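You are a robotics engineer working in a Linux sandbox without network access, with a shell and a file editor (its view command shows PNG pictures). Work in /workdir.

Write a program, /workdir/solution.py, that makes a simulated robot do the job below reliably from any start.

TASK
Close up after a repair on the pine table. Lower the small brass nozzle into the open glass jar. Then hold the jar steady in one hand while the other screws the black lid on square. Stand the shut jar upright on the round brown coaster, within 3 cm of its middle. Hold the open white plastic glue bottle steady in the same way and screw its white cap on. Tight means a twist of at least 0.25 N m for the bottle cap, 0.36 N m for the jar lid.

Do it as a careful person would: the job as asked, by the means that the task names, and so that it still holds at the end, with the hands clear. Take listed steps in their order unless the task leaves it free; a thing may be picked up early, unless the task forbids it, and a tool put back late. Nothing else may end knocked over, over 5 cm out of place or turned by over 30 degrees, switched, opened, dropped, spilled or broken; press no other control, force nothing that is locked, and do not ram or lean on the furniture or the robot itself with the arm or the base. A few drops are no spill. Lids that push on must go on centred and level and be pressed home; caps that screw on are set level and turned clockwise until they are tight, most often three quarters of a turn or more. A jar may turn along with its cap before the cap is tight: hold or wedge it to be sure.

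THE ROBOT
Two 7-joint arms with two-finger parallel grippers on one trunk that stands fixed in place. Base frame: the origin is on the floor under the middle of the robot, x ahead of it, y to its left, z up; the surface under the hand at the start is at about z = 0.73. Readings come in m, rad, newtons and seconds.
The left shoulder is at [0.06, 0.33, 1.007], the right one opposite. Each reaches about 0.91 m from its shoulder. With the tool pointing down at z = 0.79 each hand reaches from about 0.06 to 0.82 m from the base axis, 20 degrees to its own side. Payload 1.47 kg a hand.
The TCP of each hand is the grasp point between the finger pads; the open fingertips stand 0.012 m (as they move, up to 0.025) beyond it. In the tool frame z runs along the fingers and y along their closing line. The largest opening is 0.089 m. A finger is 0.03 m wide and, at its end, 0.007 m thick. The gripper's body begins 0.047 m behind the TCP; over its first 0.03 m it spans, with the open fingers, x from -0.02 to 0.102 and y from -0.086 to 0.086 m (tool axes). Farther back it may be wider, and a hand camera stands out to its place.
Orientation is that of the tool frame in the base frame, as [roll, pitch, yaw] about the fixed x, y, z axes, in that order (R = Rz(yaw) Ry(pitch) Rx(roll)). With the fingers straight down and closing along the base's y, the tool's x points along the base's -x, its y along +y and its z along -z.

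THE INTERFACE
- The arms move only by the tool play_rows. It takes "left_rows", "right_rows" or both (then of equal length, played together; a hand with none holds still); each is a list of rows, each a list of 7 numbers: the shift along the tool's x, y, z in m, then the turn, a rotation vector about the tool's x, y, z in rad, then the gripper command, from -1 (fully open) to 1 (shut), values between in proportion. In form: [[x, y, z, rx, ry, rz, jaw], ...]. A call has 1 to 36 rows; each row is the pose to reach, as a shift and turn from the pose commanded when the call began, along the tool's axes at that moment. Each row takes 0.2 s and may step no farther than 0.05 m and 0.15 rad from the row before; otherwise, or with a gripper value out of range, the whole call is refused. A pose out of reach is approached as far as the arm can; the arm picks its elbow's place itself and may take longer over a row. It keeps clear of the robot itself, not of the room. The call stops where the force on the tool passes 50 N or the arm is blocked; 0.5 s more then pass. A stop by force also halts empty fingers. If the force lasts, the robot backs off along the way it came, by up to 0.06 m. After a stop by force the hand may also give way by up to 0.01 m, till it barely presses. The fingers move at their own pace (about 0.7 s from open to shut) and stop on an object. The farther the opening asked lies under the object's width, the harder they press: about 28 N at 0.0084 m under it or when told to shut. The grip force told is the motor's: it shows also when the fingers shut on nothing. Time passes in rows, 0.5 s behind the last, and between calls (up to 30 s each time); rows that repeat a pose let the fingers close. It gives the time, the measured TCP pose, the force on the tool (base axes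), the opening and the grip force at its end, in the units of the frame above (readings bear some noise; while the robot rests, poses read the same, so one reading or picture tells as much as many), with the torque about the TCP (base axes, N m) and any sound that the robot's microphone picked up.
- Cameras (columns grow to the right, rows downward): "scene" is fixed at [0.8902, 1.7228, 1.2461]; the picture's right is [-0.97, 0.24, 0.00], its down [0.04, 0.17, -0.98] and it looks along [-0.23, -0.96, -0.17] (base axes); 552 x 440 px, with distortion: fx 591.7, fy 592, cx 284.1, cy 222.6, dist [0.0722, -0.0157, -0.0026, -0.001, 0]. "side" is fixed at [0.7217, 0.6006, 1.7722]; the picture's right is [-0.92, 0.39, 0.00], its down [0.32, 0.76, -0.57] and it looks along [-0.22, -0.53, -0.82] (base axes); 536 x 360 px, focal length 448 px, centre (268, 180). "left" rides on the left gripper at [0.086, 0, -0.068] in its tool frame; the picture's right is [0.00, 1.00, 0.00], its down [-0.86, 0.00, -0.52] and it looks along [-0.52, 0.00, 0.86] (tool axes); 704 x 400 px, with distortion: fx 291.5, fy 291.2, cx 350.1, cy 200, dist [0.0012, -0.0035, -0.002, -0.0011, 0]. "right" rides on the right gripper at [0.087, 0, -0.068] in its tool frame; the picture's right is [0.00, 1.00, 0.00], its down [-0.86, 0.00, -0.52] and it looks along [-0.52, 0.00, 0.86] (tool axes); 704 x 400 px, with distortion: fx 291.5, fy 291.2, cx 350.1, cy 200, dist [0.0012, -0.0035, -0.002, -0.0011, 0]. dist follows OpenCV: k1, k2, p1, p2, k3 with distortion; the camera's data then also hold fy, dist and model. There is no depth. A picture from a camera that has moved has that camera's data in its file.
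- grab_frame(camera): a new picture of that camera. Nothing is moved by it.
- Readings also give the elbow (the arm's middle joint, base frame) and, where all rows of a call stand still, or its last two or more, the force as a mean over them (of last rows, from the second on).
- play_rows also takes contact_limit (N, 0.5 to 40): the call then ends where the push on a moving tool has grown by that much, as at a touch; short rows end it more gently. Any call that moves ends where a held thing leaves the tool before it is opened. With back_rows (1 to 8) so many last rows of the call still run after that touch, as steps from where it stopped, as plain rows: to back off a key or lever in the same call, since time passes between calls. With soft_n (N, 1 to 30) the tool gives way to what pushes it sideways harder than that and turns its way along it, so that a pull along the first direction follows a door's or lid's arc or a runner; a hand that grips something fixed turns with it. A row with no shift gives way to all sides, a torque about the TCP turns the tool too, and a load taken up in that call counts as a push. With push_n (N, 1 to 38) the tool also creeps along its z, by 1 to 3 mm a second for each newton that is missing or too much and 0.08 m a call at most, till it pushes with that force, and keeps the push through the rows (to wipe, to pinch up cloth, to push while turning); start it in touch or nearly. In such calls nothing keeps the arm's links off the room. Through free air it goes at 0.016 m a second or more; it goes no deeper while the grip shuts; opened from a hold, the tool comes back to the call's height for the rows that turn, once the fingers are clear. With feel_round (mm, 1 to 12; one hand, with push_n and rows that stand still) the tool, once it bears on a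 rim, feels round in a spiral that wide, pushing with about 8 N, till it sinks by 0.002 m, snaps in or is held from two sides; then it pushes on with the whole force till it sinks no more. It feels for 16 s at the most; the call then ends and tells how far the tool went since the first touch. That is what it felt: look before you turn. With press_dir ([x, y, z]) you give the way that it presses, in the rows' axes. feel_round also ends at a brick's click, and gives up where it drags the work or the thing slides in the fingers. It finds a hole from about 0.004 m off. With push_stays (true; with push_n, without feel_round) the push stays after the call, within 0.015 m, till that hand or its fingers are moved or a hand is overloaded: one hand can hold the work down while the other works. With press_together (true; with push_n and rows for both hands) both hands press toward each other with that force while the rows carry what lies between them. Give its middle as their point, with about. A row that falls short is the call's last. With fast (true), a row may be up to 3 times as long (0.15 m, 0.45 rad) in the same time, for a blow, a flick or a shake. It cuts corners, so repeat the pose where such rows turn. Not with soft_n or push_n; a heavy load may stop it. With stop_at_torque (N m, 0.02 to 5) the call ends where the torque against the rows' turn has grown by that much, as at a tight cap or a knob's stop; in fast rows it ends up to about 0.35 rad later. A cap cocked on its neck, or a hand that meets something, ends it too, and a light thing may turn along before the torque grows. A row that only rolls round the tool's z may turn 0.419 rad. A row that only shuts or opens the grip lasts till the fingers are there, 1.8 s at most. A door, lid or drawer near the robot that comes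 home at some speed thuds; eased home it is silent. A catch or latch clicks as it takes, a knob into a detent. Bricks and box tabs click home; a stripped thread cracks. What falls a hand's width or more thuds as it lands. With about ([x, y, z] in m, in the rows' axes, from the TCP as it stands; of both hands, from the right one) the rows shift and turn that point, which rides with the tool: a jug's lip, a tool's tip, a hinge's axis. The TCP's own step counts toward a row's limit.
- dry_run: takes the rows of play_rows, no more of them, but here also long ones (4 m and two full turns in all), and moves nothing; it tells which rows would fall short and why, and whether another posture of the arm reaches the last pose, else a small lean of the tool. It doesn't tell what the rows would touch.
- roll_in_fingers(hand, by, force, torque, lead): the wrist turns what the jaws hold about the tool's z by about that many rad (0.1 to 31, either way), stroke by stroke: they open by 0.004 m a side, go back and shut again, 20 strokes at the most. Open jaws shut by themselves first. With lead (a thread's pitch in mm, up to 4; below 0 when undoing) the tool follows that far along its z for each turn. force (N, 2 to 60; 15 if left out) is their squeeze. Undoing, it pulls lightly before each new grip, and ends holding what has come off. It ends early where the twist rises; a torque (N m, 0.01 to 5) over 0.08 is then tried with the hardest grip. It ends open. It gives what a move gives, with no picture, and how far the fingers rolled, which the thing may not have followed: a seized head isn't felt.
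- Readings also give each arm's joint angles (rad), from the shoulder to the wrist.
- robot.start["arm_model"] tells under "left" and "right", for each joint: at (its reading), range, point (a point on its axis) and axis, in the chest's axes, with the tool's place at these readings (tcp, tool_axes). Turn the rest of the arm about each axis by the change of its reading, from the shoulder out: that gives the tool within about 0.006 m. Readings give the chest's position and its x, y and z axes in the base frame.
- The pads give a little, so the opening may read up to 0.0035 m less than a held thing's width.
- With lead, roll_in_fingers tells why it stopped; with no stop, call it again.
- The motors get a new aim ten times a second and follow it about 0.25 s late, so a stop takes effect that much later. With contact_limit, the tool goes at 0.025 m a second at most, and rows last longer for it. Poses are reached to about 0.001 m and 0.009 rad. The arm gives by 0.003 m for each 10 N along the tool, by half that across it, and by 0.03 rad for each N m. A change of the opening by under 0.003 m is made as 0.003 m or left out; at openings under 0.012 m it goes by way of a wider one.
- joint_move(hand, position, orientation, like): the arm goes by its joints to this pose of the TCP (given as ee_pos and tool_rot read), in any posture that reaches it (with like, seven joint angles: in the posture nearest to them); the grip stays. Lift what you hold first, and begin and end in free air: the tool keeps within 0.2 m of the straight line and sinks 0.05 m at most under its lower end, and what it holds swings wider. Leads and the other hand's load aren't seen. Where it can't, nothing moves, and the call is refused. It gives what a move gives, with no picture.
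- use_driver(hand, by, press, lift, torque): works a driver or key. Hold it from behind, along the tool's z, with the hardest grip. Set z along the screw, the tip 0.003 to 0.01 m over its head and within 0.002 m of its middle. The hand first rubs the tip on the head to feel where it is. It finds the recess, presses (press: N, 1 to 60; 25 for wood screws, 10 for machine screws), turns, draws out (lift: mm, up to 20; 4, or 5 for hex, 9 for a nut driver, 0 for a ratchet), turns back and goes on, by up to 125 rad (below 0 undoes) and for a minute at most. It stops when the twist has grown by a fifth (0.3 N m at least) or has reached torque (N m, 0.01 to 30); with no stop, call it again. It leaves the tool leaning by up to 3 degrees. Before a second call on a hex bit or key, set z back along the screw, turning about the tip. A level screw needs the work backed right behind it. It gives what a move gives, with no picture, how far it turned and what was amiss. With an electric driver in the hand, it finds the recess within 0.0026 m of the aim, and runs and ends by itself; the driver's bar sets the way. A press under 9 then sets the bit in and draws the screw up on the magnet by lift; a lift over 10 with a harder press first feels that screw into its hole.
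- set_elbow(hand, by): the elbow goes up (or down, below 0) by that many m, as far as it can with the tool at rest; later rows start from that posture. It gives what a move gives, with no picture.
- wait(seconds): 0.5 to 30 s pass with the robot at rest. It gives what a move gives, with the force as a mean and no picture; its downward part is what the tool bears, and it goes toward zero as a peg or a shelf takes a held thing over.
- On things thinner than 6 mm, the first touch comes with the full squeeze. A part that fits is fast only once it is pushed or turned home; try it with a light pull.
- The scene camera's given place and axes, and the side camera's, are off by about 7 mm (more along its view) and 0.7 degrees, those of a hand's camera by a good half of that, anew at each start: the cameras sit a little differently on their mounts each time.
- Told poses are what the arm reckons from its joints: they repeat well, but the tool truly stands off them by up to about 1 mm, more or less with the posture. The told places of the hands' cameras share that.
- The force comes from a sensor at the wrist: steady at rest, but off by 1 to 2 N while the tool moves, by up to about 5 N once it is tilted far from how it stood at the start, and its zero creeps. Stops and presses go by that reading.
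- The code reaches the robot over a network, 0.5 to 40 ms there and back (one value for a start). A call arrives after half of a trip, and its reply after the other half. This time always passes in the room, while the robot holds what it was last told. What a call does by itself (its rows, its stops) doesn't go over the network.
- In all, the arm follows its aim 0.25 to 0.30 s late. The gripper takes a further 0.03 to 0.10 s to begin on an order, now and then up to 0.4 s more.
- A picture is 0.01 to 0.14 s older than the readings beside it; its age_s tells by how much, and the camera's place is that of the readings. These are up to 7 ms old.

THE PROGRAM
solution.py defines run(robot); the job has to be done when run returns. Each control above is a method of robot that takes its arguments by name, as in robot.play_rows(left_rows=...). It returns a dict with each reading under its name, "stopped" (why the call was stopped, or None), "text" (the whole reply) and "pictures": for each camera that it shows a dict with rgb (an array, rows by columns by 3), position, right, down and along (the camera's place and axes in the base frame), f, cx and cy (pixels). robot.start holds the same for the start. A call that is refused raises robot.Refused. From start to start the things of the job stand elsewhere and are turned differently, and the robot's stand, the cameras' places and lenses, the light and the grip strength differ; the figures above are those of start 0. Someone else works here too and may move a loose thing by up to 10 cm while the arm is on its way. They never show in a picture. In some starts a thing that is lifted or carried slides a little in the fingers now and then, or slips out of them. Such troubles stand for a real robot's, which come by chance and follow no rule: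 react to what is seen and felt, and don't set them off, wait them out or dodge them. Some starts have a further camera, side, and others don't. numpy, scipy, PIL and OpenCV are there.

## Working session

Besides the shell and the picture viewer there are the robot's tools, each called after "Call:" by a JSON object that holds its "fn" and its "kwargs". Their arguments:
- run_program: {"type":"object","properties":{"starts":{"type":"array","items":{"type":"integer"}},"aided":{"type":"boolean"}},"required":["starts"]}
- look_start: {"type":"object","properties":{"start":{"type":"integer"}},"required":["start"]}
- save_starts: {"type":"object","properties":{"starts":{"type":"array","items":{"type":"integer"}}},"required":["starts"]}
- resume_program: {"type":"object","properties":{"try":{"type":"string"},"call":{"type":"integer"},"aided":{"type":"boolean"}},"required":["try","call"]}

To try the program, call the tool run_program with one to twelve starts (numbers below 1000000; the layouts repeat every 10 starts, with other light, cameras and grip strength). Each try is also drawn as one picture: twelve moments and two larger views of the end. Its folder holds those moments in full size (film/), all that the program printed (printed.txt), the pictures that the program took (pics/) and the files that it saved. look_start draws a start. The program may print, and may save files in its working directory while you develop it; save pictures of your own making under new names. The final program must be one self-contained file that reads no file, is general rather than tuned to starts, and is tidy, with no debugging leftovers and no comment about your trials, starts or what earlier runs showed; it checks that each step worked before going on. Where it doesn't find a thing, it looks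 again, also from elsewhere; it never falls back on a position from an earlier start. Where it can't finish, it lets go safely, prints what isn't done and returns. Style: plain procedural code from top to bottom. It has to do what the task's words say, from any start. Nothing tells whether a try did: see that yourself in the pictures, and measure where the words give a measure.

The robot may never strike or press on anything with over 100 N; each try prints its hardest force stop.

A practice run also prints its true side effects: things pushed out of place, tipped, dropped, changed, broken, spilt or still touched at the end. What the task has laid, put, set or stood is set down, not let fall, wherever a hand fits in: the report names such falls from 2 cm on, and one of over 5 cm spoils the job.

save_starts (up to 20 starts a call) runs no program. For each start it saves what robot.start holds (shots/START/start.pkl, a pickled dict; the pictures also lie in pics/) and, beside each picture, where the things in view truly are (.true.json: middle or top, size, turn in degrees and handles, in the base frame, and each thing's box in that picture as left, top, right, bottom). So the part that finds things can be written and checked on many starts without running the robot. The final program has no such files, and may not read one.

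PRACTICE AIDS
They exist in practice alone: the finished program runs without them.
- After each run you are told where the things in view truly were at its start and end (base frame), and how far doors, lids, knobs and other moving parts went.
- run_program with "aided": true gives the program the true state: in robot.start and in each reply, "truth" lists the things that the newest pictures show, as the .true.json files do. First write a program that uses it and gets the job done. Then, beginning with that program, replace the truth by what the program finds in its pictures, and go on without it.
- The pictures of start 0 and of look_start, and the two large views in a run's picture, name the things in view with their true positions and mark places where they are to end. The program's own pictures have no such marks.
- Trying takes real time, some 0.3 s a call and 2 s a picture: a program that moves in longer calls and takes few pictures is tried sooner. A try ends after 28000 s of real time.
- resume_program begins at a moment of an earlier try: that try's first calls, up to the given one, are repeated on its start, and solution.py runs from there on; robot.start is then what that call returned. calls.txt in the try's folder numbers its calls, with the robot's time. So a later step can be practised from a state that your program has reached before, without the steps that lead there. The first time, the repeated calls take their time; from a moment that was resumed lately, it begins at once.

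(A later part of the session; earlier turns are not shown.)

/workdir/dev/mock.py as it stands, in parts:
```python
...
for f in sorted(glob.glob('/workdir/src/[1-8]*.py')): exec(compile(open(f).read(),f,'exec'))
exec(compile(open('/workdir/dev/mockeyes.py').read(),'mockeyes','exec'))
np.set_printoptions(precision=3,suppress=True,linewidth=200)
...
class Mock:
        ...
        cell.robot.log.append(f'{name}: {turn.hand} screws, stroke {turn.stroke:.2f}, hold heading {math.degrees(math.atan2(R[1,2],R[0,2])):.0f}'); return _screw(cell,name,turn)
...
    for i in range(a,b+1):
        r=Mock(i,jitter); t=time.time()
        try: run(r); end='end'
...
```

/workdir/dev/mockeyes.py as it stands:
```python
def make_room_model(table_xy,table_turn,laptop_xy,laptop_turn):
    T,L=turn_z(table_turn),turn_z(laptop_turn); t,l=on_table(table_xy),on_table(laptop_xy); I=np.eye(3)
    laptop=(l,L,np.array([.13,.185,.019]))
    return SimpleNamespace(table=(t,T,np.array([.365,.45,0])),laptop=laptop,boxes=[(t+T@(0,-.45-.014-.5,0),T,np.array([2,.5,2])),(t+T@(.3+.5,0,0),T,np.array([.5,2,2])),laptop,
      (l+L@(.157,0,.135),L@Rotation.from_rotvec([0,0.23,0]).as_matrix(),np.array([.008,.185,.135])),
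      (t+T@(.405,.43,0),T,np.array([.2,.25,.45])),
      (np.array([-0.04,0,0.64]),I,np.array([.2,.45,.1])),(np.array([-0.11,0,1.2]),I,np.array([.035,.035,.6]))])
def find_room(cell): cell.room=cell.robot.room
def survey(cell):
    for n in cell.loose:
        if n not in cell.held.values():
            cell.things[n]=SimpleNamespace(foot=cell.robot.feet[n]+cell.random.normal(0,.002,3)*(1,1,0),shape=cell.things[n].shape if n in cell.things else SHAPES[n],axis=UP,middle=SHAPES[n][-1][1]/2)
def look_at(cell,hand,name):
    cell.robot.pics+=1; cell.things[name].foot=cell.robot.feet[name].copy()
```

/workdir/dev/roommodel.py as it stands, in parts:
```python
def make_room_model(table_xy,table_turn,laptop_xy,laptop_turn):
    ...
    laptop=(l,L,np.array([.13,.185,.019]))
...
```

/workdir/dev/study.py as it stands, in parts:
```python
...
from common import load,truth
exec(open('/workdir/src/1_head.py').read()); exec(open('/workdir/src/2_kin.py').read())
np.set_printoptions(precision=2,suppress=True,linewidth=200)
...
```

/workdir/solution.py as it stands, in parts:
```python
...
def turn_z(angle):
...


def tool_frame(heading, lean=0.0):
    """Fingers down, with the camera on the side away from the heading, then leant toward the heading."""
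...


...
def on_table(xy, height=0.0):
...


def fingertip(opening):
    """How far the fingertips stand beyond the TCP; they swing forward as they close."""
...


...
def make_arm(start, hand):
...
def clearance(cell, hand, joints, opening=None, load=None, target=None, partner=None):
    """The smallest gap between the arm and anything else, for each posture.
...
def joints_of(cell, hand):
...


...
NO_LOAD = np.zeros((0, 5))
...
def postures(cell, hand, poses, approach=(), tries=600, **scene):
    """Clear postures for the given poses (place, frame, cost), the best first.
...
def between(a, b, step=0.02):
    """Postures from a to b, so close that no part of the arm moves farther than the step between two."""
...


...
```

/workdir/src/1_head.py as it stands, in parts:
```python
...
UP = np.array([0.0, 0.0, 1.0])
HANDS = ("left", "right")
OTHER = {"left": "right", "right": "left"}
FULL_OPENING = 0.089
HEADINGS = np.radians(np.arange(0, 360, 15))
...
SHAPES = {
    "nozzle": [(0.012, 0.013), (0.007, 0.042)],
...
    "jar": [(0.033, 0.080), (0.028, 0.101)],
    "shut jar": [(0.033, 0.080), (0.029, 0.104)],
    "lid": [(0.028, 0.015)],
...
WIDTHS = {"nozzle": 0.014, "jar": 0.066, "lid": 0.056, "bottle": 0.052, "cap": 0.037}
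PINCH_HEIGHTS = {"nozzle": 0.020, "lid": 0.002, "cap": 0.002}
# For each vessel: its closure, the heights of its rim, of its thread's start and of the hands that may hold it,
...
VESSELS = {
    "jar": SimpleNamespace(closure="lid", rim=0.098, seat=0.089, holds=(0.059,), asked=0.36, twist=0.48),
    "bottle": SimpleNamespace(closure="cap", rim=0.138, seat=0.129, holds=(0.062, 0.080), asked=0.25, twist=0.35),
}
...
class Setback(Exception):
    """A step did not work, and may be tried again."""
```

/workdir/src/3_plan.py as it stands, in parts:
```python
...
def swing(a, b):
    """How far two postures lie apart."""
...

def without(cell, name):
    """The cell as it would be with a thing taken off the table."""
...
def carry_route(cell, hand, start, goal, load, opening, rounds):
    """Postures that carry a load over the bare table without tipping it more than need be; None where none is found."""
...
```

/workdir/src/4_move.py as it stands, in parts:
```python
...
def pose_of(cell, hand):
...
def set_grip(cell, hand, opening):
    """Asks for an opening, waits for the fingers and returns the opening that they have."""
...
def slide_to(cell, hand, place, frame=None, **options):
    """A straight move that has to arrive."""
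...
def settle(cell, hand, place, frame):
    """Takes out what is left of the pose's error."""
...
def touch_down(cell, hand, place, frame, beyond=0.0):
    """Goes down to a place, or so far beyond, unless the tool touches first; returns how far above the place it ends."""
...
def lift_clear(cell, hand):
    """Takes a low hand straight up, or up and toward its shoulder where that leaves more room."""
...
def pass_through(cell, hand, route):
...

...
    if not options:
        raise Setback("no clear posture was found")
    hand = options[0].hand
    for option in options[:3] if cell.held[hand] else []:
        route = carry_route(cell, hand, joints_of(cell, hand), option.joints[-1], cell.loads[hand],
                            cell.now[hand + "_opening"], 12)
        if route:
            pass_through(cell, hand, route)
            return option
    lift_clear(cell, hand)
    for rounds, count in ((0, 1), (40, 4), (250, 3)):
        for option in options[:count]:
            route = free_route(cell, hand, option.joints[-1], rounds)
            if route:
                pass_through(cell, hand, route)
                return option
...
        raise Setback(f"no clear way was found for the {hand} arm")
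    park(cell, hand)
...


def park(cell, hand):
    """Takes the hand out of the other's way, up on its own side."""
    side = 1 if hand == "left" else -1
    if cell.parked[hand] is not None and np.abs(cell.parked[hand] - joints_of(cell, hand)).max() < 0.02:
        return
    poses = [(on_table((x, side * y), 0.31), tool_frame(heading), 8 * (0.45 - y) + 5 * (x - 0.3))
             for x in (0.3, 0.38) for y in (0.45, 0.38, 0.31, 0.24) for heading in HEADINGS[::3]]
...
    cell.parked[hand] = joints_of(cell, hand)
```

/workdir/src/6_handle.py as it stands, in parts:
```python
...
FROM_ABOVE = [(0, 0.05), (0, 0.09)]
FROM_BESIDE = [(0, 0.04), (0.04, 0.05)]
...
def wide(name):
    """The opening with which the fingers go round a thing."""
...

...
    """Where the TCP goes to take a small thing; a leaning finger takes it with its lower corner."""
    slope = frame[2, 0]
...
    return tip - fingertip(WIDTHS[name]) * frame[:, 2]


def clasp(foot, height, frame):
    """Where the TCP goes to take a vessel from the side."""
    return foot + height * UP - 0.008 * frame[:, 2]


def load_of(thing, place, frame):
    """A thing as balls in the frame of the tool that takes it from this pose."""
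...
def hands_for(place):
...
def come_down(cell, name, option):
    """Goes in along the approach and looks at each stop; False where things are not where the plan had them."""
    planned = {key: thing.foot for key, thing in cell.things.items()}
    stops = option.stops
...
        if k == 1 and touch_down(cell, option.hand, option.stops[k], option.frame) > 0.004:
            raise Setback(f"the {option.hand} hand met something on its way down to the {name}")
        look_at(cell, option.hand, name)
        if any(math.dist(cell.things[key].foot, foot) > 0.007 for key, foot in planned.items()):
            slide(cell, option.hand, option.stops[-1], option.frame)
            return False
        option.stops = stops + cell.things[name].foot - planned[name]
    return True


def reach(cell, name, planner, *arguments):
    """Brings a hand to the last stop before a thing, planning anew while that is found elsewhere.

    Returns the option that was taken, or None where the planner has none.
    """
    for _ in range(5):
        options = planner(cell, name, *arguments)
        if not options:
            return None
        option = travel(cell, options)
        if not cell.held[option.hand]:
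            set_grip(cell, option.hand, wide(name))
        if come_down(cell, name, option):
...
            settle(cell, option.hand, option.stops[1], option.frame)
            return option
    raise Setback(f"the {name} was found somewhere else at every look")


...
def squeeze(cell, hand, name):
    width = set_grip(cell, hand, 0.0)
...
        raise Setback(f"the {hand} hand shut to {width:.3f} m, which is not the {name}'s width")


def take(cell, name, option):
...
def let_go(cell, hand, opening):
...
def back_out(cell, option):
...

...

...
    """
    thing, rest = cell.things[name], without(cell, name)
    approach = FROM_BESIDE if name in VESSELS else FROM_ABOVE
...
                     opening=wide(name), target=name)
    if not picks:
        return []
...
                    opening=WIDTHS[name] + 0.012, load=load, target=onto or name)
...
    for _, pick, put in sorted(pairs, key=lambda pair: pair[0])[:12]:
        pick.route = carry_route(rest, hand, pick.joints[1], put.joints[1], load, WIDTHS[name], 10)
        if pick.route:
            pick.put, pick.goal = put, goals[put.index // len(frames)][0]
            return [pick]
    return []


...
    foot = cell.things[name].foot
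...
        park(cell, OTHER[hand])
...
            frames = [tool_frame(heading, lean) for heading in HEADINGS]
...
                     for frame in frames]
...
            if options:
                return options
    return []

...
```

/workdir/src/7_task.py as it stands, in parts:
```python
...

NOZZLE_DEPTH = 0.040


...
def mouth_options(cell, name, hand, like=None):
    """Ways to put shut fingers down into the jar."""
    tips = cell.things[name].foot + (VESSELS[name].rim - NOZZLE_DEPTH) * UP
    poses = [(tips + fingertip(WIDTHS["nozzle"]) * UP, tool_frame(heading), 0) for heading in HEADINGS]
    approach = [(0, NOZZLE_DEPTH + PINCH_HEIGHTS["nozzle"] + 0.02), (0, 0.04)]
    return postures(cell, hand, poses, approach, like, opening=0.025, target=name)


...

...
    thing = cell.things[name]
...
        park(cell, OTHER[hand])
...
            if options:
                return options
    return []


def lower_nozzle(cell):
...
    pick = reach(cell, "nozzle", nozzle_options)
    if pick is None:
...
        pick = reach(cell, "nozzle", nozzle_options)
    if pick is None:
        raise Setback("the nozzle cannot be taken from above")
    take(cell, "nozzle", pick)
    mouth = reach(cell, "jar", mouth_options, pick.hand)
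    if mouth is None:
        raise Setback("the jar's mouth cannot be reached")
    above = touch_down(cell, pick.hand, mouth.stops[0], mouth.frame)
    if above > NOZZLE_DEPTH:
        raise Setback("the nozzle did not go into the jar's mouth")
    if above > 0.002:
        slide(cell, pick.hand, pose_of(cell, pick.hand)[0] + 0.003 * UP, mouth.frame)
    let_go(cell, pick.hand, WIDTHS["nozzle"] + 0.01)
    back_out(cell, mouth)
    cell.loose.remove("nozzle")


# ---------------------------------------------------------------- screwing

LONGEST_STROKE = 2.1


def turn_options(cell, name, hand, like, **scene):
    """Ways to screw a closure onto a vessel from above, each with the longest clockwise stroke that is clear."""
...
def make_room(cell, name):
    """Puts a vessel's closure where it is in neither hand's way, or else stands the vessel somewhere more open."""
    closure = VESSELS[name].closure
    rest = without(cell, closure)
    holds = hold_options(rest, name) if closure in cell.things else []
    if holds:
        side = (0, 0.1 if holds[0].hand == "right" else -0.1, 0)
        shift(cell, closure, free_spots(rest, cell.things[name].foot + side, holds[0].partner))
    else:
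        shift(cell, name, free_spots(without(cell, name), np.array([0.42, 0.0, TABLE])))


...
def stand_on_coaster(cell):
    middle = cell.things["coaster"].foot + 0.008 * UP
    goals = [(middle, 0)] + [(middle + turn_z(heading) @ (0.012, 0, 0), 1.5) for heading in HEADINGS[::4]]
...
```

```bash
cd /workdir; python - <<'EOF'
p='src/4_move.py'; s=open(p).read()
s=s.replace('''def travel(cell, options):
    """Goes to the outer end of the best option that has a route, and returns that option."""''','''def travel(cell, options, detour=True):
    """Goes to the outer end of the best option that has a route, if need be by way of parking; returns that option."""''')
s=s.replace('''                return option
    raise Setback(f"no clear way was found for the {hand} arm")''','''                return option
    if not detour:
        raise Setback(f"no clear way was found for the {hand} arm")
    park(cell, hand)
    return travel(cell, options, detour=False)''')
s=s.replace("travel(cell, postures(cell, hand, poses, tries=300))","travel(cell, postures(cell, hand, poses, tries=300), detour=False)")
open(p,'w').write(s)

p='src/1_head.py'; s=open(p).read()
s=s.replace('''    "jar": [(0.033''','''    "lying nozzle": [(0.022, 0.022)],
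    "jar": [(0.033''',1)
open(p,'w').write(s)

p='src/6_handle.py'; s=open(p).read()
a=s.index('def pinch'); b=s.index('def clasp')
s=s[:a]+'''def pinch(name, foot, frame, height=None):
    """Where the TCP goes to take a small thing; a leaning finger takes it with its lower corner."""
    slope = frame[2, 0]
    tip = foot + ((height or PINCH_HEIGHTS[name]) + 0.004 * abs(slope)) * UP + 0.012 * np.clip(4 * slope, -1, 1) * frame[:, 0]
    return tip - fingertip(WIDTHS[name]) * frame[:, 2]


'''+s[b:]
s=s.replace('''    if abs(width - WIDTHS[name]) > 0.004:''','''    if not -0.0045 < width - WIDTHS[name] < (0.012 if name == "nozzle" else 0.004):''')
a=s.index('def carry_options')
s=s[:a]+'''def carry_options(cell, hand, name, grips, goals, righting=np.eye(3), onto=None):
    """A way to take a thing and stand it at one of the goals (foot, cost), as an option with its route and its put.

    The grips (place, frame) differ only by a turn about the upright; righting turns the thing on its way.
    """
    thing, rest = cell.things[name], without(cell, name)
    approach = FROM_BESIDE if name in VESSELS else FROM_ABOVE
    picks = postures(cell, hand, [(*grip, 0) for grip in grips], approach, tries=50 * len(grips) + 100,
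                     opening=wide(name), target=name)
    if not picks:
        return []
    place, frame = grips[0]
    load = load_of(thing, place, frame)
    offset = (place - thing.foot - thing.middle * UP) @ frame
    frames = [turn_z(heading) @ righting @ frame for heading in HEADINGS]
    poses = [(foot + SHAPES[name][-1][1] / 2 * UP + frame @ offset, frame, cost) for foot, cost in goals for frame in frames]
    puts = postures(rest, hand, poses, [approach[0], (0, 0.07)], picks[0].joints[0], tries=2000,
                    opening=WIDTHS[name] + 0.012, load=load, target=onto or name)
    pairs = [(pick.cost + put.cost + 2 * swing(pick.joints[1], put.joints[1]), pick, put) for pick in picks for put in puts]
    for _, pick, put in sorted(pairs, key=lambda pair: pair[0])[:12]:
        pick.route = carry_route(rest, hand, pick.joints[1], put.joints[1], load, WIDTHS[name], 10)
        if pick.route:
            pick.put, pick.goal = put, goals[put.index // len(frames)][0]
            return [pick]
    return []


def shifting_options(cell, name, goals, onto=None):
    """A way to carry a standing thing to one of the goals, with as square a grip as there is room for."""
    foot = cell.things[name].foot
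    for hand in hands_for(goals[0][0] if onto else foot):
        park(cell, OTHER[hand])
        for lean in np.radians((-85, -65, -45) if name in VESSELS else (0, -20, 20, -35, 35, -50)):
            frames = [tool_frame(heading, lean) for heading in HEADINGS]
            grips = [(clasp(foot, VESSELS[name].holds[0], frame) if name in VESSELS else pinch(name, foot, frame), frame)
                     for frame in frames]
            options = carry_options(cell, hand, name, grips, goals, onto=onto)
            if options:
                return options
    return []


def carry(cell, name, planner, *arguments):
    """Takes a thing and sets it down as the planner says; False where it has no way."""
    thing = cell.things[name]
    pick = reach(cell, name, planner, *arguments)
    if pick is None:
        return False
    take(cell, name, pick)
    pass_through(cell, pick.hand, pick.route)
    set_down(cell, name, pick.put)
    cell.things[name], thing.foot = thing, pick.goal
    back_out(cell, pick.put)
    return True


def set_down(cell, name, put):
    settle(cell, put.hand, put.stops[1], put.frame)
    if not -0.011 < touch_down(cell, put.hand, put.stops[0], put.frame, 0.013) < 0.02:
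        raise Setback(f"the {name} did not touch down where it should")
    let_go(cell, put.hand, cell.now[put.hand + "_opening"] + 0.012)


def shift(cell, name, goals, onto=None):
    if not carry(cell, name, shifting_options, goals, onto):
        raise Setback(f"no way was found to carry the {name}")


def put_aside(cell, hand):
    """Sets what the hand holds down on the nearest free spot."""
    if clearance(cell, hand, joints_of(cell, hand))[0] < 0:
        lift_clear(cell, hand)
    name, load, (here, tool) = cell.held[hand], cell.loads[hand], pose_of(cell, hand)
    balls = load[:, :3] @ tool.T
    sole = np.append(balls[:, :2].mean(0), (balls[:, 2] - load[:, 3]).min())
    poses = [(foot - turn_z(heading) @ sole, turn_z(heading) @ tool, cost)
             for foot, cost in free_spots(cell, here) for heading in HEADINGS]
    set_down(cell, name, travel(cell, postures(cell, hand, poses, [(0, 0.05)], target=name)))
'''
open(p,'w').write(s)

p='src/7_task.py'; s=open(p).read()
s=s.replace('''def lower_nozzle(cell):
    pick = reach(cell, "nozzle", nozzle_options)
    if pick is None:
        carry(cell, "nozzle", free_spots(without(cell, "nozzle"), cell.things["jar"].foot))
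''','''def righting_options(cell, name):
    """A way to take the lying nozzle with the hand leaning over its tip, and to stand it up by leaning the other way."""
    thing = cell.things[name]
    goals = free_spots(without(cell, name), thing.foot)
    heading = math.atan2(thing.axis[1], thing.axis[0])
    righting = Rotation.align_vectors(UP, thing.axis)[0].as_matrix()
    for hand in hands_for(thing.foot):
        park(cell, OTHER[hand])
        for turn, lean in ((0, -60), (180, 42), (0, -54), (0, -66), (180, 36)):
            frame = tool_frame(heading + math.radians(turn), math.radians(lean))
            options = carry_options(cell, hand, name, [(pinch(name, thing.foot, frame, 0.002), frame)], goals, righting)
            if options:
                return options
    return []


def lower_nozzle(cell):
    if cell.things["nozzle"].axis[2] < 0.5:
        if not carry(cell, "nozzle", righting_options):
            raise Setback("no way was found to stand the nozzle up")
        nozzle = cell.things["nozzle"]
        nozzle.axis, nozzle.shape, nozzle.middle = UP, SHAPES["nozzle"], 0.021
    pick = reach(cell, "nozzle", nozzle_options)
    if pick is None:
        shift(cell, "nozzle", free_spots(without(cell, "nozzle"), cell.things["jar"].foot))
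''')
s=s.replace("carry(cell, closure, free","shift(cell, closure, free").replace("carry(cell, name, free","shift(cell, name, free").replace('''carry(cell, "jar", goals, "coaster")''','''shift(cell, "jar", goals, "coaster")''')
s=s.replace('''

LONGEST_STROKE = 2.1
''','').replace('''# ---------------------------------------------------------------- screwing
''','''# ---------------------------------------------------------------- screwing

LONGEST_STROKE = 2.1

''')
open(p,'w').write(s)

p='src/6_handle.py'; s=open(p).read()
s=s.replace('''    for k in range(len(stops) - 1, 0, -1):
''','''    for k in (2,) if cell.held[option.hand] in ("lid", "cap") else (2, 1):
''').replace("        if k < len(stops) - 1 and touch_down","        if k == 1 and touch_down")
s=s.replace('''            settle(cell, option.hand, option.stops[1], option.frame)
            return option''','''            slide_to(cell, option.hand, option.stops[1], option.frame, contact_limit=8)
            settle(cell, option.hand, option.stops[1], option.frame)
            return option''')
open(p,'w').write(s)
EOF
cat > src/8_run.py <<'EOF'


# ---------------------------------------------------------------- the job

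def let_go_safely(cell):
    """Sets down what is carried, opens the fingers and lifts both hands, the higher one first."""
    for hand in sorted(HANDS, key=lambda hand: -cell.now[hand + "_ee_pos"][2]):
        try:
            if cell.held[hand]:
                put_aside(cell, hand)
        except Setback as setback:
            print(f"Setback: {setback}.")
            if cell.held[hand]:
                here, tool = pose_of(cell, hand)
                cell.held[hand] = None
                touch_down(cell, hand, on_table(here, 0.02), tool)
        if cell.now[hand + "_gripper_force"] > 10:
            let_go(cell, hand, min(FULL_OPENING, cell.now[hand + "_opening"] + 0.012))
        lift_clear(cell, hand)


def run(robot):
    cell = SimpleNamespace(robot=robot, now=dict(robot.start), random=np.random.default_rng(1), things={},
                           arms={hand: make_arm(robot.start, hand) for hand in HANDS},
                           grips=dict.fromkeys(HANDS, FULL_OPENING), loads=dict.fromkeys(HANDS, NO_LOAD),
                           held=dict.fromkeys(HANDS), parked=dict.fromkeys(HANDS),
                           loose=["jar", "bottle", "lid", "cap", "nozzle", "coaster"])
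    steps = [("lower the nozzle into the jar", lower_nozzle), ("screw the lid on the jar", close_up, "jar"),
             ("stand the jar on the coaster", stand_on_coaster), ("screw the cap on the bottle", close_up, "bottle")]
    find_room(cell)
    setbacks, stale = 0, True
    while steps and setbacks < 8:
        try:
            if stale:
                survey(cell)
            words, step, *arguments = steps[0]
            step(cell, *arguments)
            print(f"Done: {words}.")
            steps, stale = steps[1:], False
        except Setback as setback:
            print(f"Setback: {setback}.")
            setbacks, stale = setbacks + 1, True
            let_go_safely(cell)
    for hand in HANDS:
        park(cell, hand)
    for words, *_ in steps:
        print(f"Not done: {words}.")
EOF
cat > src/5_see.py <<'EOF'


# ---------------------------------------------------------------- seeing

def view_options(cell, hand, spot, distance, leans=(-0.54, -0.27, 0.0), headings=HEADINGS[::2]):
    """Postures from which the hand's camera looks at a spot from this far."""
    eye = cell.eyes[hand]
    frames = [(tool_frame(heading, lean), abs(lean - leans[0])) for lean in leans for heading in headings]
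    return postures(cell, hand, [(spot - frame @ (eye.place + distance * eye.view), frame, cost) for frame, cost in frames],
                    tries=300)


def make_eye(cell, hand):
    picture, (here, tool) = cell.now["pictures"][hand], pose_of(cell, hand)
    return SimpleNamespace(place=(picture["position"] - here) @ tool, view=picture["along"] @ tool, error=None)
EOF
cat > dev/aid.py <<'EOF'

import pickle, time, traceback
NAMES={'spray nozzle':'nozzle','jar of fittings':'jar','coaster':'coaster','wood glue bottle':'bottle','bottle cap':'cap','jar lid':'lid'}
SHOTS=[]; TRUTH={}
def tr(r):
    t={NAMES[t['name']]:t for t in r['truth'] if t['name'] in NAMES}; TRUTH.update(t); return t
def snap(cell,cam,tag):
    r=cell.robot.grab_frame(camera=cam); tr(r)
    SHOTS.append(dict(tag=tag,cam=cam,pic=r['pictures'][cam],truth=dict(TRUTH),seen=list(tr(r)),held=dict(cell.held),state={k:v for k,v in cell.now.items() if k not in('pictures','truth','arm_model','text')}))
    return r
def set_truth(cell,n):
    t=TRUTH[n]; th=cell.things.setdefault(n,SimpleNamespace(shape=SHAPES[n],axis=UP,middle=SHAPES[n][-1][1]/2))
    th.foot=on_table(t['centre'])
    if n=='nozzle' and t['tilt']>45:
        a=math.radians(t['yaw']); print('lying nozzle',t)
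        th.axis=np.array([math.cos(a)*.98,math.sin(a)*.98,-.2]); th.shape=SHAPES['lying nozzle']; th.middle=0.0075
def find_room(cell):
    cell.eyes={h:make_eye(cell,h) for h in HANDS}; tr(cell.robot.start)
    lap=[t for t in cell.robot.start['truth'] if t['name']=='laptop']
    LAP={0:(.705,-.037),1:(.655,-.037),2:(.655,-.037),3:(.605,-.087),4:(.655,-.037),5:(.605,-.037),6:(.655,-.037),7:(.705,-.037),8:(.655,-.037),9:(.705,-.087)}
    CO=[(.877,-.316),(.684,-.351),(.774,-.378),(.642,-.435),(.820,-.385),(.691,-.341),(.753,-.354),(.875,-.418),(.824,-.292),(.873,-.451)]
    l=np.array(LAP[int(np.argmin(np.linalg.norm(np.array(CO)-TRUTH['coaster']['centre'][:2],axis=1)))])
    cell.room=make_room_model(l+(-.055,.02),0,l,0)
    for n in TRUTH: set_truth(cell,n)
def survey(cell):
    mid,ax,_=cell.room.table
    for hand,spot in (('left',(-.18,.2,0)),('right',(.15,-.27,0)),('right',(-.18,-.2,0))):
        set_grip(cell,hand,FULL_OPENING) if cell.grips[hand]<0.08 else 0
        o=view_options(cell,hand,mid+ax@spot,0.42)
        if not o: park(cell,OTHER[hand]); o=view_options(cell,hand,mid+ax@spot,0.42)
        travel(cell,o); snap(cell,hand,'survey')
    for n in cell.loose: set_truth(cell,n)
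    for hand in HANDS:
        if cell.eyes[hand].error is None:
            park(cell,OTHER[hand]); h0=math.atan2(-pose_of(cell,hand)[1][1,0],-pose_of(cell,hand)[1][0,0])
            for k in range(3):
                travel(cell,view_options(cell,hand,cell.things['jar'].foot+0.083*UP,0.21,(0.0,),h0+np.array([-.2,0,.2])+k*2.1)); snap(cell,hand,'calib'); set_truth(cell,'jar')
            cell.eyes[hand].error=0
def look_at(cell,hand,name):
    snap(cell,hand,name)
    for n in cell.things:
        old=cell.things[n].foot; set_truth(cell,n)
        if math.dist(old,cell.things[n].foot)>0.004: print('   moved',n,old,cell.things[n].foot)
EOF
cat > dev/log.py <<'EOF'

def _wrap():
    import functools
    g=globals(); depth=[0]
    def wrap(name):
        f=g[name]
        def w(cell,*a,**k):
            tag=' '.join(str(x) if isinstance(x,str) else getattr(x,'__name__','') for x in a).strip()
            t=time.process_time(); depth[0]+=1
            try:
                r=f(cell,*a,**k)
                return r
            except Setback as e:
                r='!!'; raise
            finally:
                depth[0]-=1; h=next((x for x in a if isinstance(x,str) and x in HANDS),None) or next((x.hand for x in a if hasattr(x,'hand')),None); n=cell.now
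                x=locals().get('r'); x=round(float(x),4) if isinstance(x,(float,np.floating)) else x if isinstance(x,(str,bool)) else len(x) if isinstance(x,list) else ''
                more=f" p={n[h+'_ee_pos']} F={n[h+'_contact_force']} Tz={n[h+'_ft_torque'][2]} o={n[h+'_opening']} {(n['stopped'] or '')[:70]}" if h else ''
                print(f"[{n['time']:.0f}] {' '*depth[0]}{name} {tag} -> {x} cpu {time.process_time()-t:.1f}{more}")
        w.__name__=name; g[name]=w
    for n in 'survey reach grasp take set_down set_on regrip screw back_out touch_down squeeze let_go hold_options shifting_options righting_options put_aside lift_clear'.split(): wrap(n)
    p=g['play']
    def play(cell,hand,steps,**o):
        q0=joints_of(cell,hand); r=p(cell,hand,steps,**o); last=np.array(steps[-1],float)
        if abs(last[5])>0.04 or 'push_n' in o:
            print(f"[{r['time']:.0f}]      turn {last[5]:.2f} {o} z={r[hand+'_ee_pos'][2]} yaw={r[hand+'_tool_rot'][2]} F={r[hand+'_contact_force']} Tz={r[hand+'_ft_torque'][2]} dq={np.round(joints_of(cell,hand)-q0,2)} {(r['stopped'] or '')[:80]}")
        odd={k:v for k,v in r.items() if 'heard' in k or 'reach' in k or 'short' in k or 'felt' in k or 'feel' in k}
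        if odd: print('      ',odd)
        if 'feel_round' in o: print(r['text'][-400:])
        return r
    g['play']=play
    run0=g['run']
    def run(robot):
        try: run0(robot)
        finally: pickle.dump(SHOTS,open('shots.pkl','wb')); print({n:(t['centre'],t['yaw'],t['tilt']) for n,t in TRUTH.items()})
    g['run']=run
_wrap()
EOF
python - <<'EOF'
s=open('/workdir/dev/mockeyes.py').read()
open('/workdir/dev/roommodel.py','w').write(s[:s.index('def find_room')])
s=s.replace("shape=cell.things[n].shape if n in cell.things else SHAPES[n],axis=UP)","shape=cell.things[n].shape if n in cell.things else SHAPES[n],axis=UP,middle=SHAPES[n][-1][1]/2)")
open('/workdir/dev/mockeyes.py','w').write(s)
s=open('/workdir/dev/mock.py').read()
open('/workdir/dev/mock.py','w').write(s.replace("    for i in range(a,b+1):\n","    def print(*a,**k):\n        if 'flush' in k: __builtins__.print(*a,**k)\n        elif not a[0].startswith('Done'): r.log.append(a[0])\n    for i in range(a,b+1):\n"))
EOF
export OMP_NUM_THREADS=1 OPENBLAS_NUM_THREADS=1; (python dev/mock.py 1 2 > /tmp/m1.txt 2>&1 &  python dev/mock.py 9 9 > /tmp/m2.txt 2>&1; wait); cat /tmp/m1.txt /tmp/m2.txt
cat src/[1-8]*.py dev/roommodel.py dev/aid.py dev/log.py > solution.py; python -c "import ast;ast.parse(open('solution.py').read())"
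```

```text
1 OK  end sim 248s calls 148 pics 16 cpu 46s ['jar: left screws, stroke 1.34, hold heading 135', 'carry jar', 'bottle: left screws, stroke 2.10, hold heading 15'] 
2 OK  end sim 249s calls 141 pics 16 cpu 33s ['jar: left screws, stroke 1.91, hold heading -15', 'carry jar', 'bottle: left screws, stroke 2.10, hold heading 90'] 
9 OK  end sim 255s calls 145 pics 16 cpu 51s ['jar: left screws, stroke 1.34, hold heading -150', 'carry jar', 'bottle: left screws, stroke 2.10, hold heading 105'] 
```

Call:
{"fn": "run_program", "kwargs": {"starts": [1], "aided": true}}

```text
start 1: the program ran to its end; ended at 349 s after 180 calls; force stops 0; side effects: clogged nozzle on the floor; fitting jar broken; fitting jar was dropped, not set down; picture: runs/010_start1/film.png
truly, at the start (base frame, m): spray nozzle middle [0.336, -0.254, 0.751], turned 76.0 degrees; jar of fittings middle [0.402, -0.032, 0.779], turned -110.0 degrees; coaster middle [0.684, -0.351, 0.734], turned -49.0 degrees; wood glue bottle middle [0.592, 0.23, 0.799], turned 42.0 degrees; laptop slash key middle [0.648, -0.083, 0.747], slid to -0.0 (shut 0.0, open 0.002); jar lid middle [0.34, 0.109, 0.737], turned -90.0 degrees; laptop stop key middle [0.647, -0.064, 0.747], slid to -0.0 (shut 0.0, open 0.002); laptop enter key middle [0.667, -0.109, 0.747], slid to -0.0 (shut 0.0, open 0.002); laptop comma key middle [0.647, -0.045, 0.747], slid to -0.0 (shut 0.0, open 0.002); laptop semicolon key middle [0.667, -0.078, 0.747], slid to -0.0 (shut 0.0, open 0.002); laptop m key middle [0.647, -0.026, 0.747], slid to -0.0 (shut 0.0, open 0.002); laptop l key middle [0.666, -0.059, 0.747], slid to -0.0 (shut 0.0, open 0.002); laptop space bar middle [0.627, 0.002, 0.747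], slid to -0.0 (shut 0.0, open 0.002); laptop k key middle [0.666, -0.04, 0.747], slid to -0.0 (shut 0.0, open 0.002); laptop middle [0.655, -0.037, 0.738], turned -89.0 degrees; laptop n key middle [0.646, -0.007, 0.747], slid to -0.0 (shut 0.0, open 0.002)
truly, at the end (base frame, m): spray nozzle middle [0.199, -0.439, 0.009], turned 162.0 degrees; jar of fittings middle [7.941, -118.127, -59.976], turned 122.0 degrees; coaster middle [0.684, -0.351, 0.734], turned -49.0 degrees; wood glue bottle middle [0.592, 0.23, 0.799], turned 42.0 degrees; bottle cap middle [0.34, 0.309, 0.738], turned -90.0 degrees
truly, parts that move: laptop slash key slides from 0 (shut) to 2 (open) mm: -0 at the start, -0 to -0 on the way, -0 at the end; laptop stop key slides from 0 (shut) to 2 (open) mm: -0 at the start, -0 to -0 on the way, -0 at the end; laptop enter key slides from 0 (shut) to 2 (open) mm: -0 at the start, -0 to -0 on the way, -0 at the end; laptop comma key slides from 0 (shut) to 2 (open) mm: -0 at the start, -0 to -0 on the way, -0 at the end; laptop semicolon key slides from 0 (shut) to 2 (open) mm: -0 at the start, -0 to -0 on the way, -0 at the end; laptop m key slides from 0 (shut) to 2 (open) mm: -0 at the start, -0 to -0 on the way, -0 at the end; laptop l key slides from 0 (shut) to 2 (open) mm: -0 at the start, -0 to -0 on the way, -0 at the end; laptop space bar slides from 0 (shut) to 2 (open) mm: -0 at the start, -0 to -0 on the way, -0 at the end
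0.0 p=[0.529, -0.2882, 1.1744] F=[-0.4, -0.7, -0.1] Tz=0.05 o=0.0884 
[322] lift_clear left ->  cpu 0.0 p=[0.381, 0.1831, 1.0478] F=[0.5, -0.2, 0.3] Tz=0.03 o=0.0887 
[322]  lift_clear left ->  cpu 0.0 p=[0.381, 0.1831, 1.0478] F=[0.5, -0.2, 0.3] Tz=0.03 o=0.0887 
[324]  lift_clear right ->  cpu 0.0 p=[0.5287, -0.2882, 1.1745] F=[-0.5, -0.6, -0.1] Tz=0.06 o=0.0884 
[327]  lift_clear right ->  cpu 0.0 p=[0.7181, -0.269, 1.0467] F=[-0.5, -1.0, -0.2] Tz=0.08 o=0.0884 
[330] survey  ->  cpu 0.6
[330]   lift_clear left ->  cpu 0.0 p=[0.3812, 0.1824, 1.0476] F=[0.4, -0.3, 0.4] Tz=0.03 o=0.0887 
[331]   lift_clear right ->  cpu 0.0 p=[0.4386, -0.1851, 1.0475] F=[-0.7, -1.1, -0.2] Tz=0.0 o=0.0884 
[334]  hold_options jar -> 0 cpu 1.2
[334] reach jar hold_options ->  cpu 1.2
[334] hold_options jar -> 0 cpu 0.6
[334]  shifting_options jar -> 0 cpu 1.6
[334] reach jar shifting_options ->  cpu 1.6
Setback: no way was found to carry the jar.
[334] lift_clear right ->  cpu 0.0 p=[0.3006, -0.3799, 1.0399] F=[-0.7, -0.7, 0.0] Tz=0.0 o=0.0884 
[334] lift_clear left ->  cpu 0.0 p=[0.3001, 0.4502, 1.0396] F=[0.4, 0.1, 0.0] Tz=0.01 o=0.0887 
[334]  lift_clear left ->  cpu 0.0 p=[0.3001, 0.4502, 1.0396] F=[0.4, 0.1, 0.0] Tz=0.01 o=0.0887 
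[339]  lift_clear right ->  cpu 0.0 p=[0.3004, -0.3797, 1.0401] F=[-0.6, -0.7, -0.3] Tz=0.0 o=0.0884 
[343]  lift_clear right ->  cpu 0.0 p=[0.7191, -0.2678, 1.0475] F=[-0.5, -0.5, -0.2] Tz=0.05 o=0.0884 
[346] survey  ->  cpu 0.6
[346]   lift_clear left ->  cpu 0.0 p=[0.3811, 0.1825, 1.0476] F=[0.4, -0.3, 0.2] Tz=0.03 o=0.0887 
[347]   lift_clear right ->  cpu 0.0 p=[0.4393, -0.1848, 1.0475] F=[-0.9, -0.8, -0.3] Tz=0.03 o=0.0884 
[350]  hold_options jar -> 0 cpu 1.2
[350] reach jar hold_options ->  cpu 1.2
[350] hold_options jar -> 0 cpu 0.7
[350]  shifting_options jar -> 0 cpu 1.7
[350] reach jar shifting_options ->  cpu 1.7
Setback: no way was found to carry the jar.
[350] lift_clear right ->  cpu 0.0 p=[0.3004, -0.3804, 1.0404] F=[-0.6, -0.9, -0.2] Tz=0.0 o=0.0884 
[350] lift_clear left ->  cpu 0.0 p=[0.3001, 0.4493, 1.0396] F=[0.4, -0.1, 0.2] Tz=0.02 o=0.0887 
Not done: screw the lid on the jar.
Not done: stand the jar on the coaster.
Not done: screw the cap on the bottle.
{'nozzle': ([0.199, -0.439, 0.009], 162.0, 101), 'jar': ([7.941, -118.127, -59.976], 122.0, 61), 'coaster': ([0.684, -0.351, 0.734], -49.0, 0), 'bottle': ([0.592, 0.23, 0.799], 42.0, 0), 'lid': ([0.34, 0.109, 0.737], -90.0, 0), 'cap': ([0.34, 0.309, 0.738], -90.0, 0)}
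```

```bash
cd /workdir; cut -c1-230 runs/010_start1/printed.txt | grep -v lift_clear | head -70
```

```text
[35] survey  ->  cpu 2.7
[46]  touch_down right -> 0.0006 cpu 0.0 p=[0.3354, -0.2537, 0.8256] F=[0.4, -0.4, 0.0] Tz=0.01 o=0.0364 
[49] reach nozzle nozzle_options ->  cpu 1.8
[53]   touch_down right -> 0.0003 cpu 0.0 p=[0.3358, -0.2541, 0.7753] F=[0.2, -0.3, 0.4] Tz=0.0 o=0.0364 
[56]   squeeze right nozzle ->  cpu 0.0 p=[0.3361, -0.2542, 0.7756] F=[0.2, -0.2, 0.2] Tz=0.01 o=0.014 
[56]  grasp nozzle ->  cpu 0.0 p=[0.3361, -0.2542, 0.7756] F=[0.2, -0.2, 0.2] Tz=0.01 o=0.014 
[57] take nozzle ->  cpu 0.0 p=[0.3354, -0.2536, 0.8247] F=[0.2, -0.7, -0.5] Tz=0.0 o=0.014 
[65]  touch_down right -> 0.0004 cpu 0.0 p=[0.4021, -0.0323, 0.8934] F=[0.2, -0.5, -0.1] Tz=0.0 o=0.014 
[68] reach jar mouth_options right ->  cpu 1.4 p=[0.4022, -0.0325, 0.8937] F=[0.0, -0.5, -0.2] Tz=0.0 o=0.014 
[73] touch_down right -> 0.0302 cpu 0.0 p=[0.4024, -0.0312, 0.8432] F=[-0.6, -0.9, 1.0] Tz=-0.01 o=0.014 stopped in row 3 (right hand): the force on the tool changed by as muc
[75] let_go right -> 0.0239 cpu 0.0 p=[0.4023, -0.0317, 0.8458] F=[-0.4, -0.6, -1.4] Tz=0.0 o=0.0239 
[77] back_out  ->  cpu 0.0 p=[0.4018, -0.0326, 0.9327] F=[0.1, -0.5, -3.7] Tz=0.0 o=0.0239 
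Done: lower the nozzle into the jar.
[79]  hold_options jar -> 2 cpu 12.0
   moved jar [ 0.402 -0.032  0.73 ] [ 0.211 -0.366  0.73 ]
[107]  hold_options jar -> 0 cpu 9.0
[107] reach jar hold_options ->  cpu 21.5
[107] hold_options jar -> 0 cpu 8.1
[107]  shifting_options jar -> 1 cpu 2.4
[135]  touch_down right -> 0.0003 cpu 0.0 p=[0.2147, -0.3583, 0.83] F=[0.0, -0.6, -0.5] Tz=-0.02 o=0.0877 
[138] reach jar shifting_options ->  cpu 2.6
[142]   touch_down right -> 0.0 cpu 0.0 p=[0.2142, -0.3585, 0.7897] F=[0.7, -0.3, -0.2] Tz=-0.12 o=0.0877 
[144]   squeeze right jar -> !! cpu 0.0 p=[0.2187, -0.3564, 0.7925] F=[11.8, 2.4, 12.9] Tz=-0.14 o=0.0544 
[144]  grasp jar -> !! cpu 0.0 p=[0.2187, -0.3564, 0.7925] F=[11.8, 2.4, 12.9] Tz=-0.14 o=0.0544 
[144] take jar -> !! cpu 0.0 p=[0.2187, -0.3564, 0.7925] F=[11.8, 2.4, 12.9] Tz=-0.14 o=0.0544 
Setback: the right hand shut to 0.054 m, which is not the jar's width.
[146] let_go right -> 0.0661 cpu 0.0 p=[0.2206, -0.3551, 0.7944] F=[0.8, -0.9, -0.5] Tz=-0.15 o=0.0661 
[165] survey  ->  cpu 0.9
[173]  hold_options jar -> 0 cpu 8.0
[173] reach jar hold_options ->  cpu 8.0
[173] hold_options jar -> 0 cpu 8.0
[173]  shifting_options jar -> 1 cpu 2.1
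[202]  touch_down right -> 0.0004 cpu 0.0 p=[0.221, -0.363, 0.8301] F=[-0.4, -0.7, -0.1] Tz=-0.06 o=0.0887 
[205] reach jar shifting_options ->  cpu 2.2
[208]   touch_down right -> -0.0003 cpu 0.0 p=[0.2206, -0.3618, 0.7894] F=[-0.1, -0.7, -0.1] Tz=-0.09 o=0.0887 
[213]   squeeze right jar -> !! cpu 0.0 p=[0.2213, -0.3605, 0.7935] F=[1.2, 2.8, 10.3] Tz=0.05 o=0.0497 
[213]  grasp jar -> !! cpu 0.0 p=[0.2213, -0.3605, 0.7935] F=[1.2, 2.8, 10.3] Tz=0.05 o=0.0497 
[213] take jar -> !! cpu 0.0 p=[0.2213, -0.3605, 0.7935] F=[1.2, 2.8, 10.3] Tz=0.05 o=0.0497 
Setback: the right hand shut to 0.050 m, which is not the jar's width.
[215] let_go right -> 0.0612 cpu 0.0 p=[0.2211, -0.3598, 0.7949] F=[0.1, -0.4, -0.6] Tz=-0.07 o=0.0612 
[233] survey  ->  cpu 1.0
[241]  hold_options jar -> 0 cpu 8.2
[241] reach jar hold_options ->  cpu 8.2
[241] hold_options jar -> 0 cpu 7.7
[241]  shifting_options jar -> 1 cpu 1.9
[269]  touch_down right -> -0.0004 cpu 0.0 p=[0.217, -0.3594, 0.8293] F=[0.1, -0.7, -0.2] Tz=-0.07 o=0.0887 
[272] reach jar shifting_options ->  cpu 2.1
[276]   touch_down right -> 0.0008 cpu 0.0 p=[0.2176, -0.3599, 0.7905] F=[-0.1, -0.5, -0.3] Tz=-0.04 o=0.0887 
[280]   squeeze right jar -> !! cpu 0.0 p=[0.2159, -0.3602, 0.7898] F=[-2.9, -0.1, -0.4] Tz=-0.07 o=0.0491 
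[280]  grasp jar -> !! cpu 0.0 p=[0.2159, -0.3602, 0.7898] F=[-2.9, -0.1, -0.4] Tz=-0.07 o=0.0491 
[280] take jar -> !! cpu 0.0 p=[0.2159, -0.3602, 0.7898] F=[-2.9, -0.1, -0.4] Tz=-0.07 o=0.0491 
Setback: the right hand shut to 0.049 m, which is not the jar's width.
       {'heard': 'crash, thud'}
[281] let_go right -> 0.0616 cpu 0.0 p=[0.2179, -0.3605, 0.7899] F=[-0.2, -0.5, -0.1] Tz=-0.03 o=0.0616 
[300] survey  ->  cpu 0.7
[303]  hold_options jar -> !! cpu 0.4
[303] reach jar hold_options -> !! cpu 0.4
Setback: a move of the right arm was refused (it found no way there; nothing moved).
[311] survey  ->  cpu 0.6
[315]  hold_options jar -> 0 cpu 1.1
[315] reach jar hold_options ->  cpu 1.1
[315] hold_options jar -> 0 cpu 0.6
[315]  shifting_options jar -> 0 cpu 1.6
[315] reach jar shifting_options ->  cpu 1.6
Setback: no way was found to carry the jar.
[322] survey  -> !! cpu 0.4
Setback: the right arm came into another posture than planned.
[330] survey  ->  cpu 0.6
[334]  hold_options jar -> 0 cpu 1.2
[334] reach jar hold_options ->  cpu 1.2
```

View /workdir/runs/010_start1/film.png

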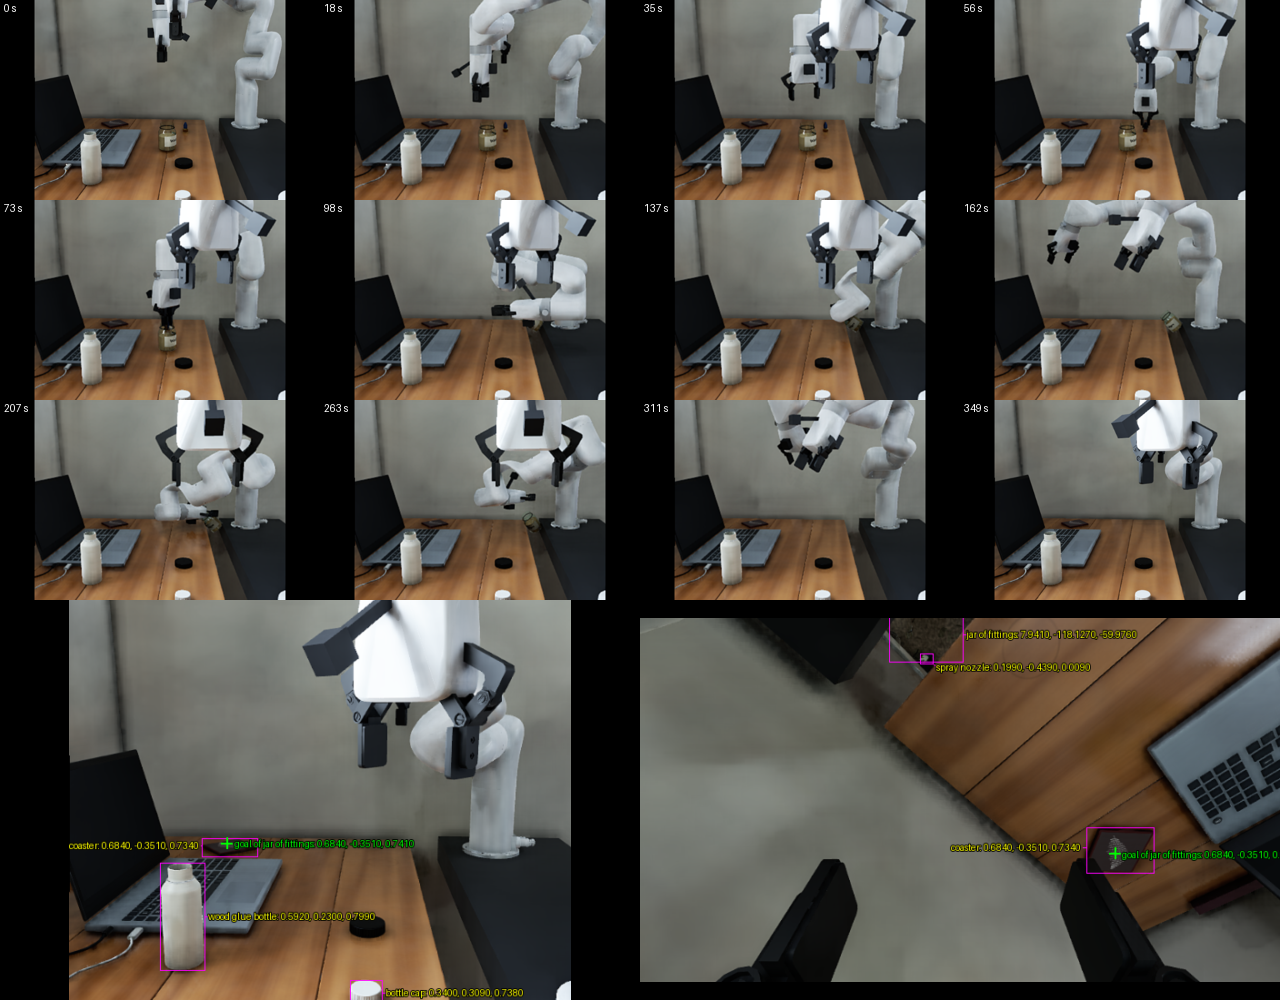

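```bash
cd /workdir; python - <<'EOF'
p='src/7_task.py'; s=open(p).read()
s=s.replace("NOZZLE_DEPTH = 0.040\n","NOZZLE_DEPTH = 0.006  # with the nozzle between them, only the fingers' thin ends fit into the jar's mouth\n")
a=s.index("    above = touch_down(cell, pick.hand, mouth.stops[0]"); b=s.index('    cell.loose.remove("nozzle")')
s=s[:a]+'''    if touch_down(cell, pick.hand, mouth.stops[0], mouth.frame) > NOZZLE_DEPTH + 0.004:
        raise Setback("the nozzle did not go into the jar's mouth")
    for extra in (0.005, 0.009):
        let_go(cell, pick.hand, cell.now[pick.hand + "_opening"] + extra)
        if set_grip(cell, pick.hand, 0.0) < 0.003:
            break
    else:
        raise Setback("the nozzle did not leave the fingers")
    back_out(cell, mouth)
'''+s[b:]
s=s.replace('''[(0, NOZZLE_DEPTH + PINCH_HEIGHTS["nozzle"] + 0.02), (0, 0.04)]''','''[(0, NOZZLE_DEPTH + PINCH_HEIGHTS["nozzle"] + 0.02), (0, 0.035)]''')
open(p,'w').write(s)
p='src/1_head.py'; s=open(p).read()
s=s.replace('"nozzle": 0.020, "lid"','"nozzle": 0.022, "lid"')
open(p,'w').write(s)
p='dev/log.py'; s=open(p).read()
s=s.replace("    run0=g['run']","""    pt=g['pass_through']
    def pass_through(cell,hand,route):
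        for q in route:
            q0=joints_of(cell,hand); t=cell.now['time']
            try: pt(cell,hand,[q])
            except Setback:
                print('   JM FAIL',hand,'from',q0.round(3).tolist(),'to',q.round(3).tolist(),'got',cell.now[hand+'_joint angles'],'other',cell.now[OTHER[hand]+'_joint angles'],'gap',clearance(cell,hand,between(q0,q)).min().round(3),cell.now['text'][-200:]); raise
            off=np.abs(joints_of(cell,hand)-q).max(); dt=cell.now['time']-t
            print(f"[{cell.now['time']:.0f}]        jm {hand} move {np.abs(q-q0).max():.2f} off {off:.2f} dt {dt:.1f} p={cell.now[hand+'_ee_pos']}",*( ['from',q0.round(3).tolist(),'to',q.round(3).tolist(),'got',cell.now[hand+'_joint angles']] if off>0.1 else []))
    g['pass_through']=pass_through
    run0=g['run']""").replace(" put_aside lift_clear'"," put_aside'")
open(p,'w').write(s)
EOF
cat > build.sh <<'EOF'
#!/bin/bash
cd /workdir
case $1 in
aid) cat src/[1-8]*.py dev/roommodel.py dev/aid.py dev/log.py > solution.py;;
esac
python -c "import ast;ast.parse(open('solution.py').read())"
EOF
chmod +x build.sh; ./build.sh aid
```

```text
(no output)
```

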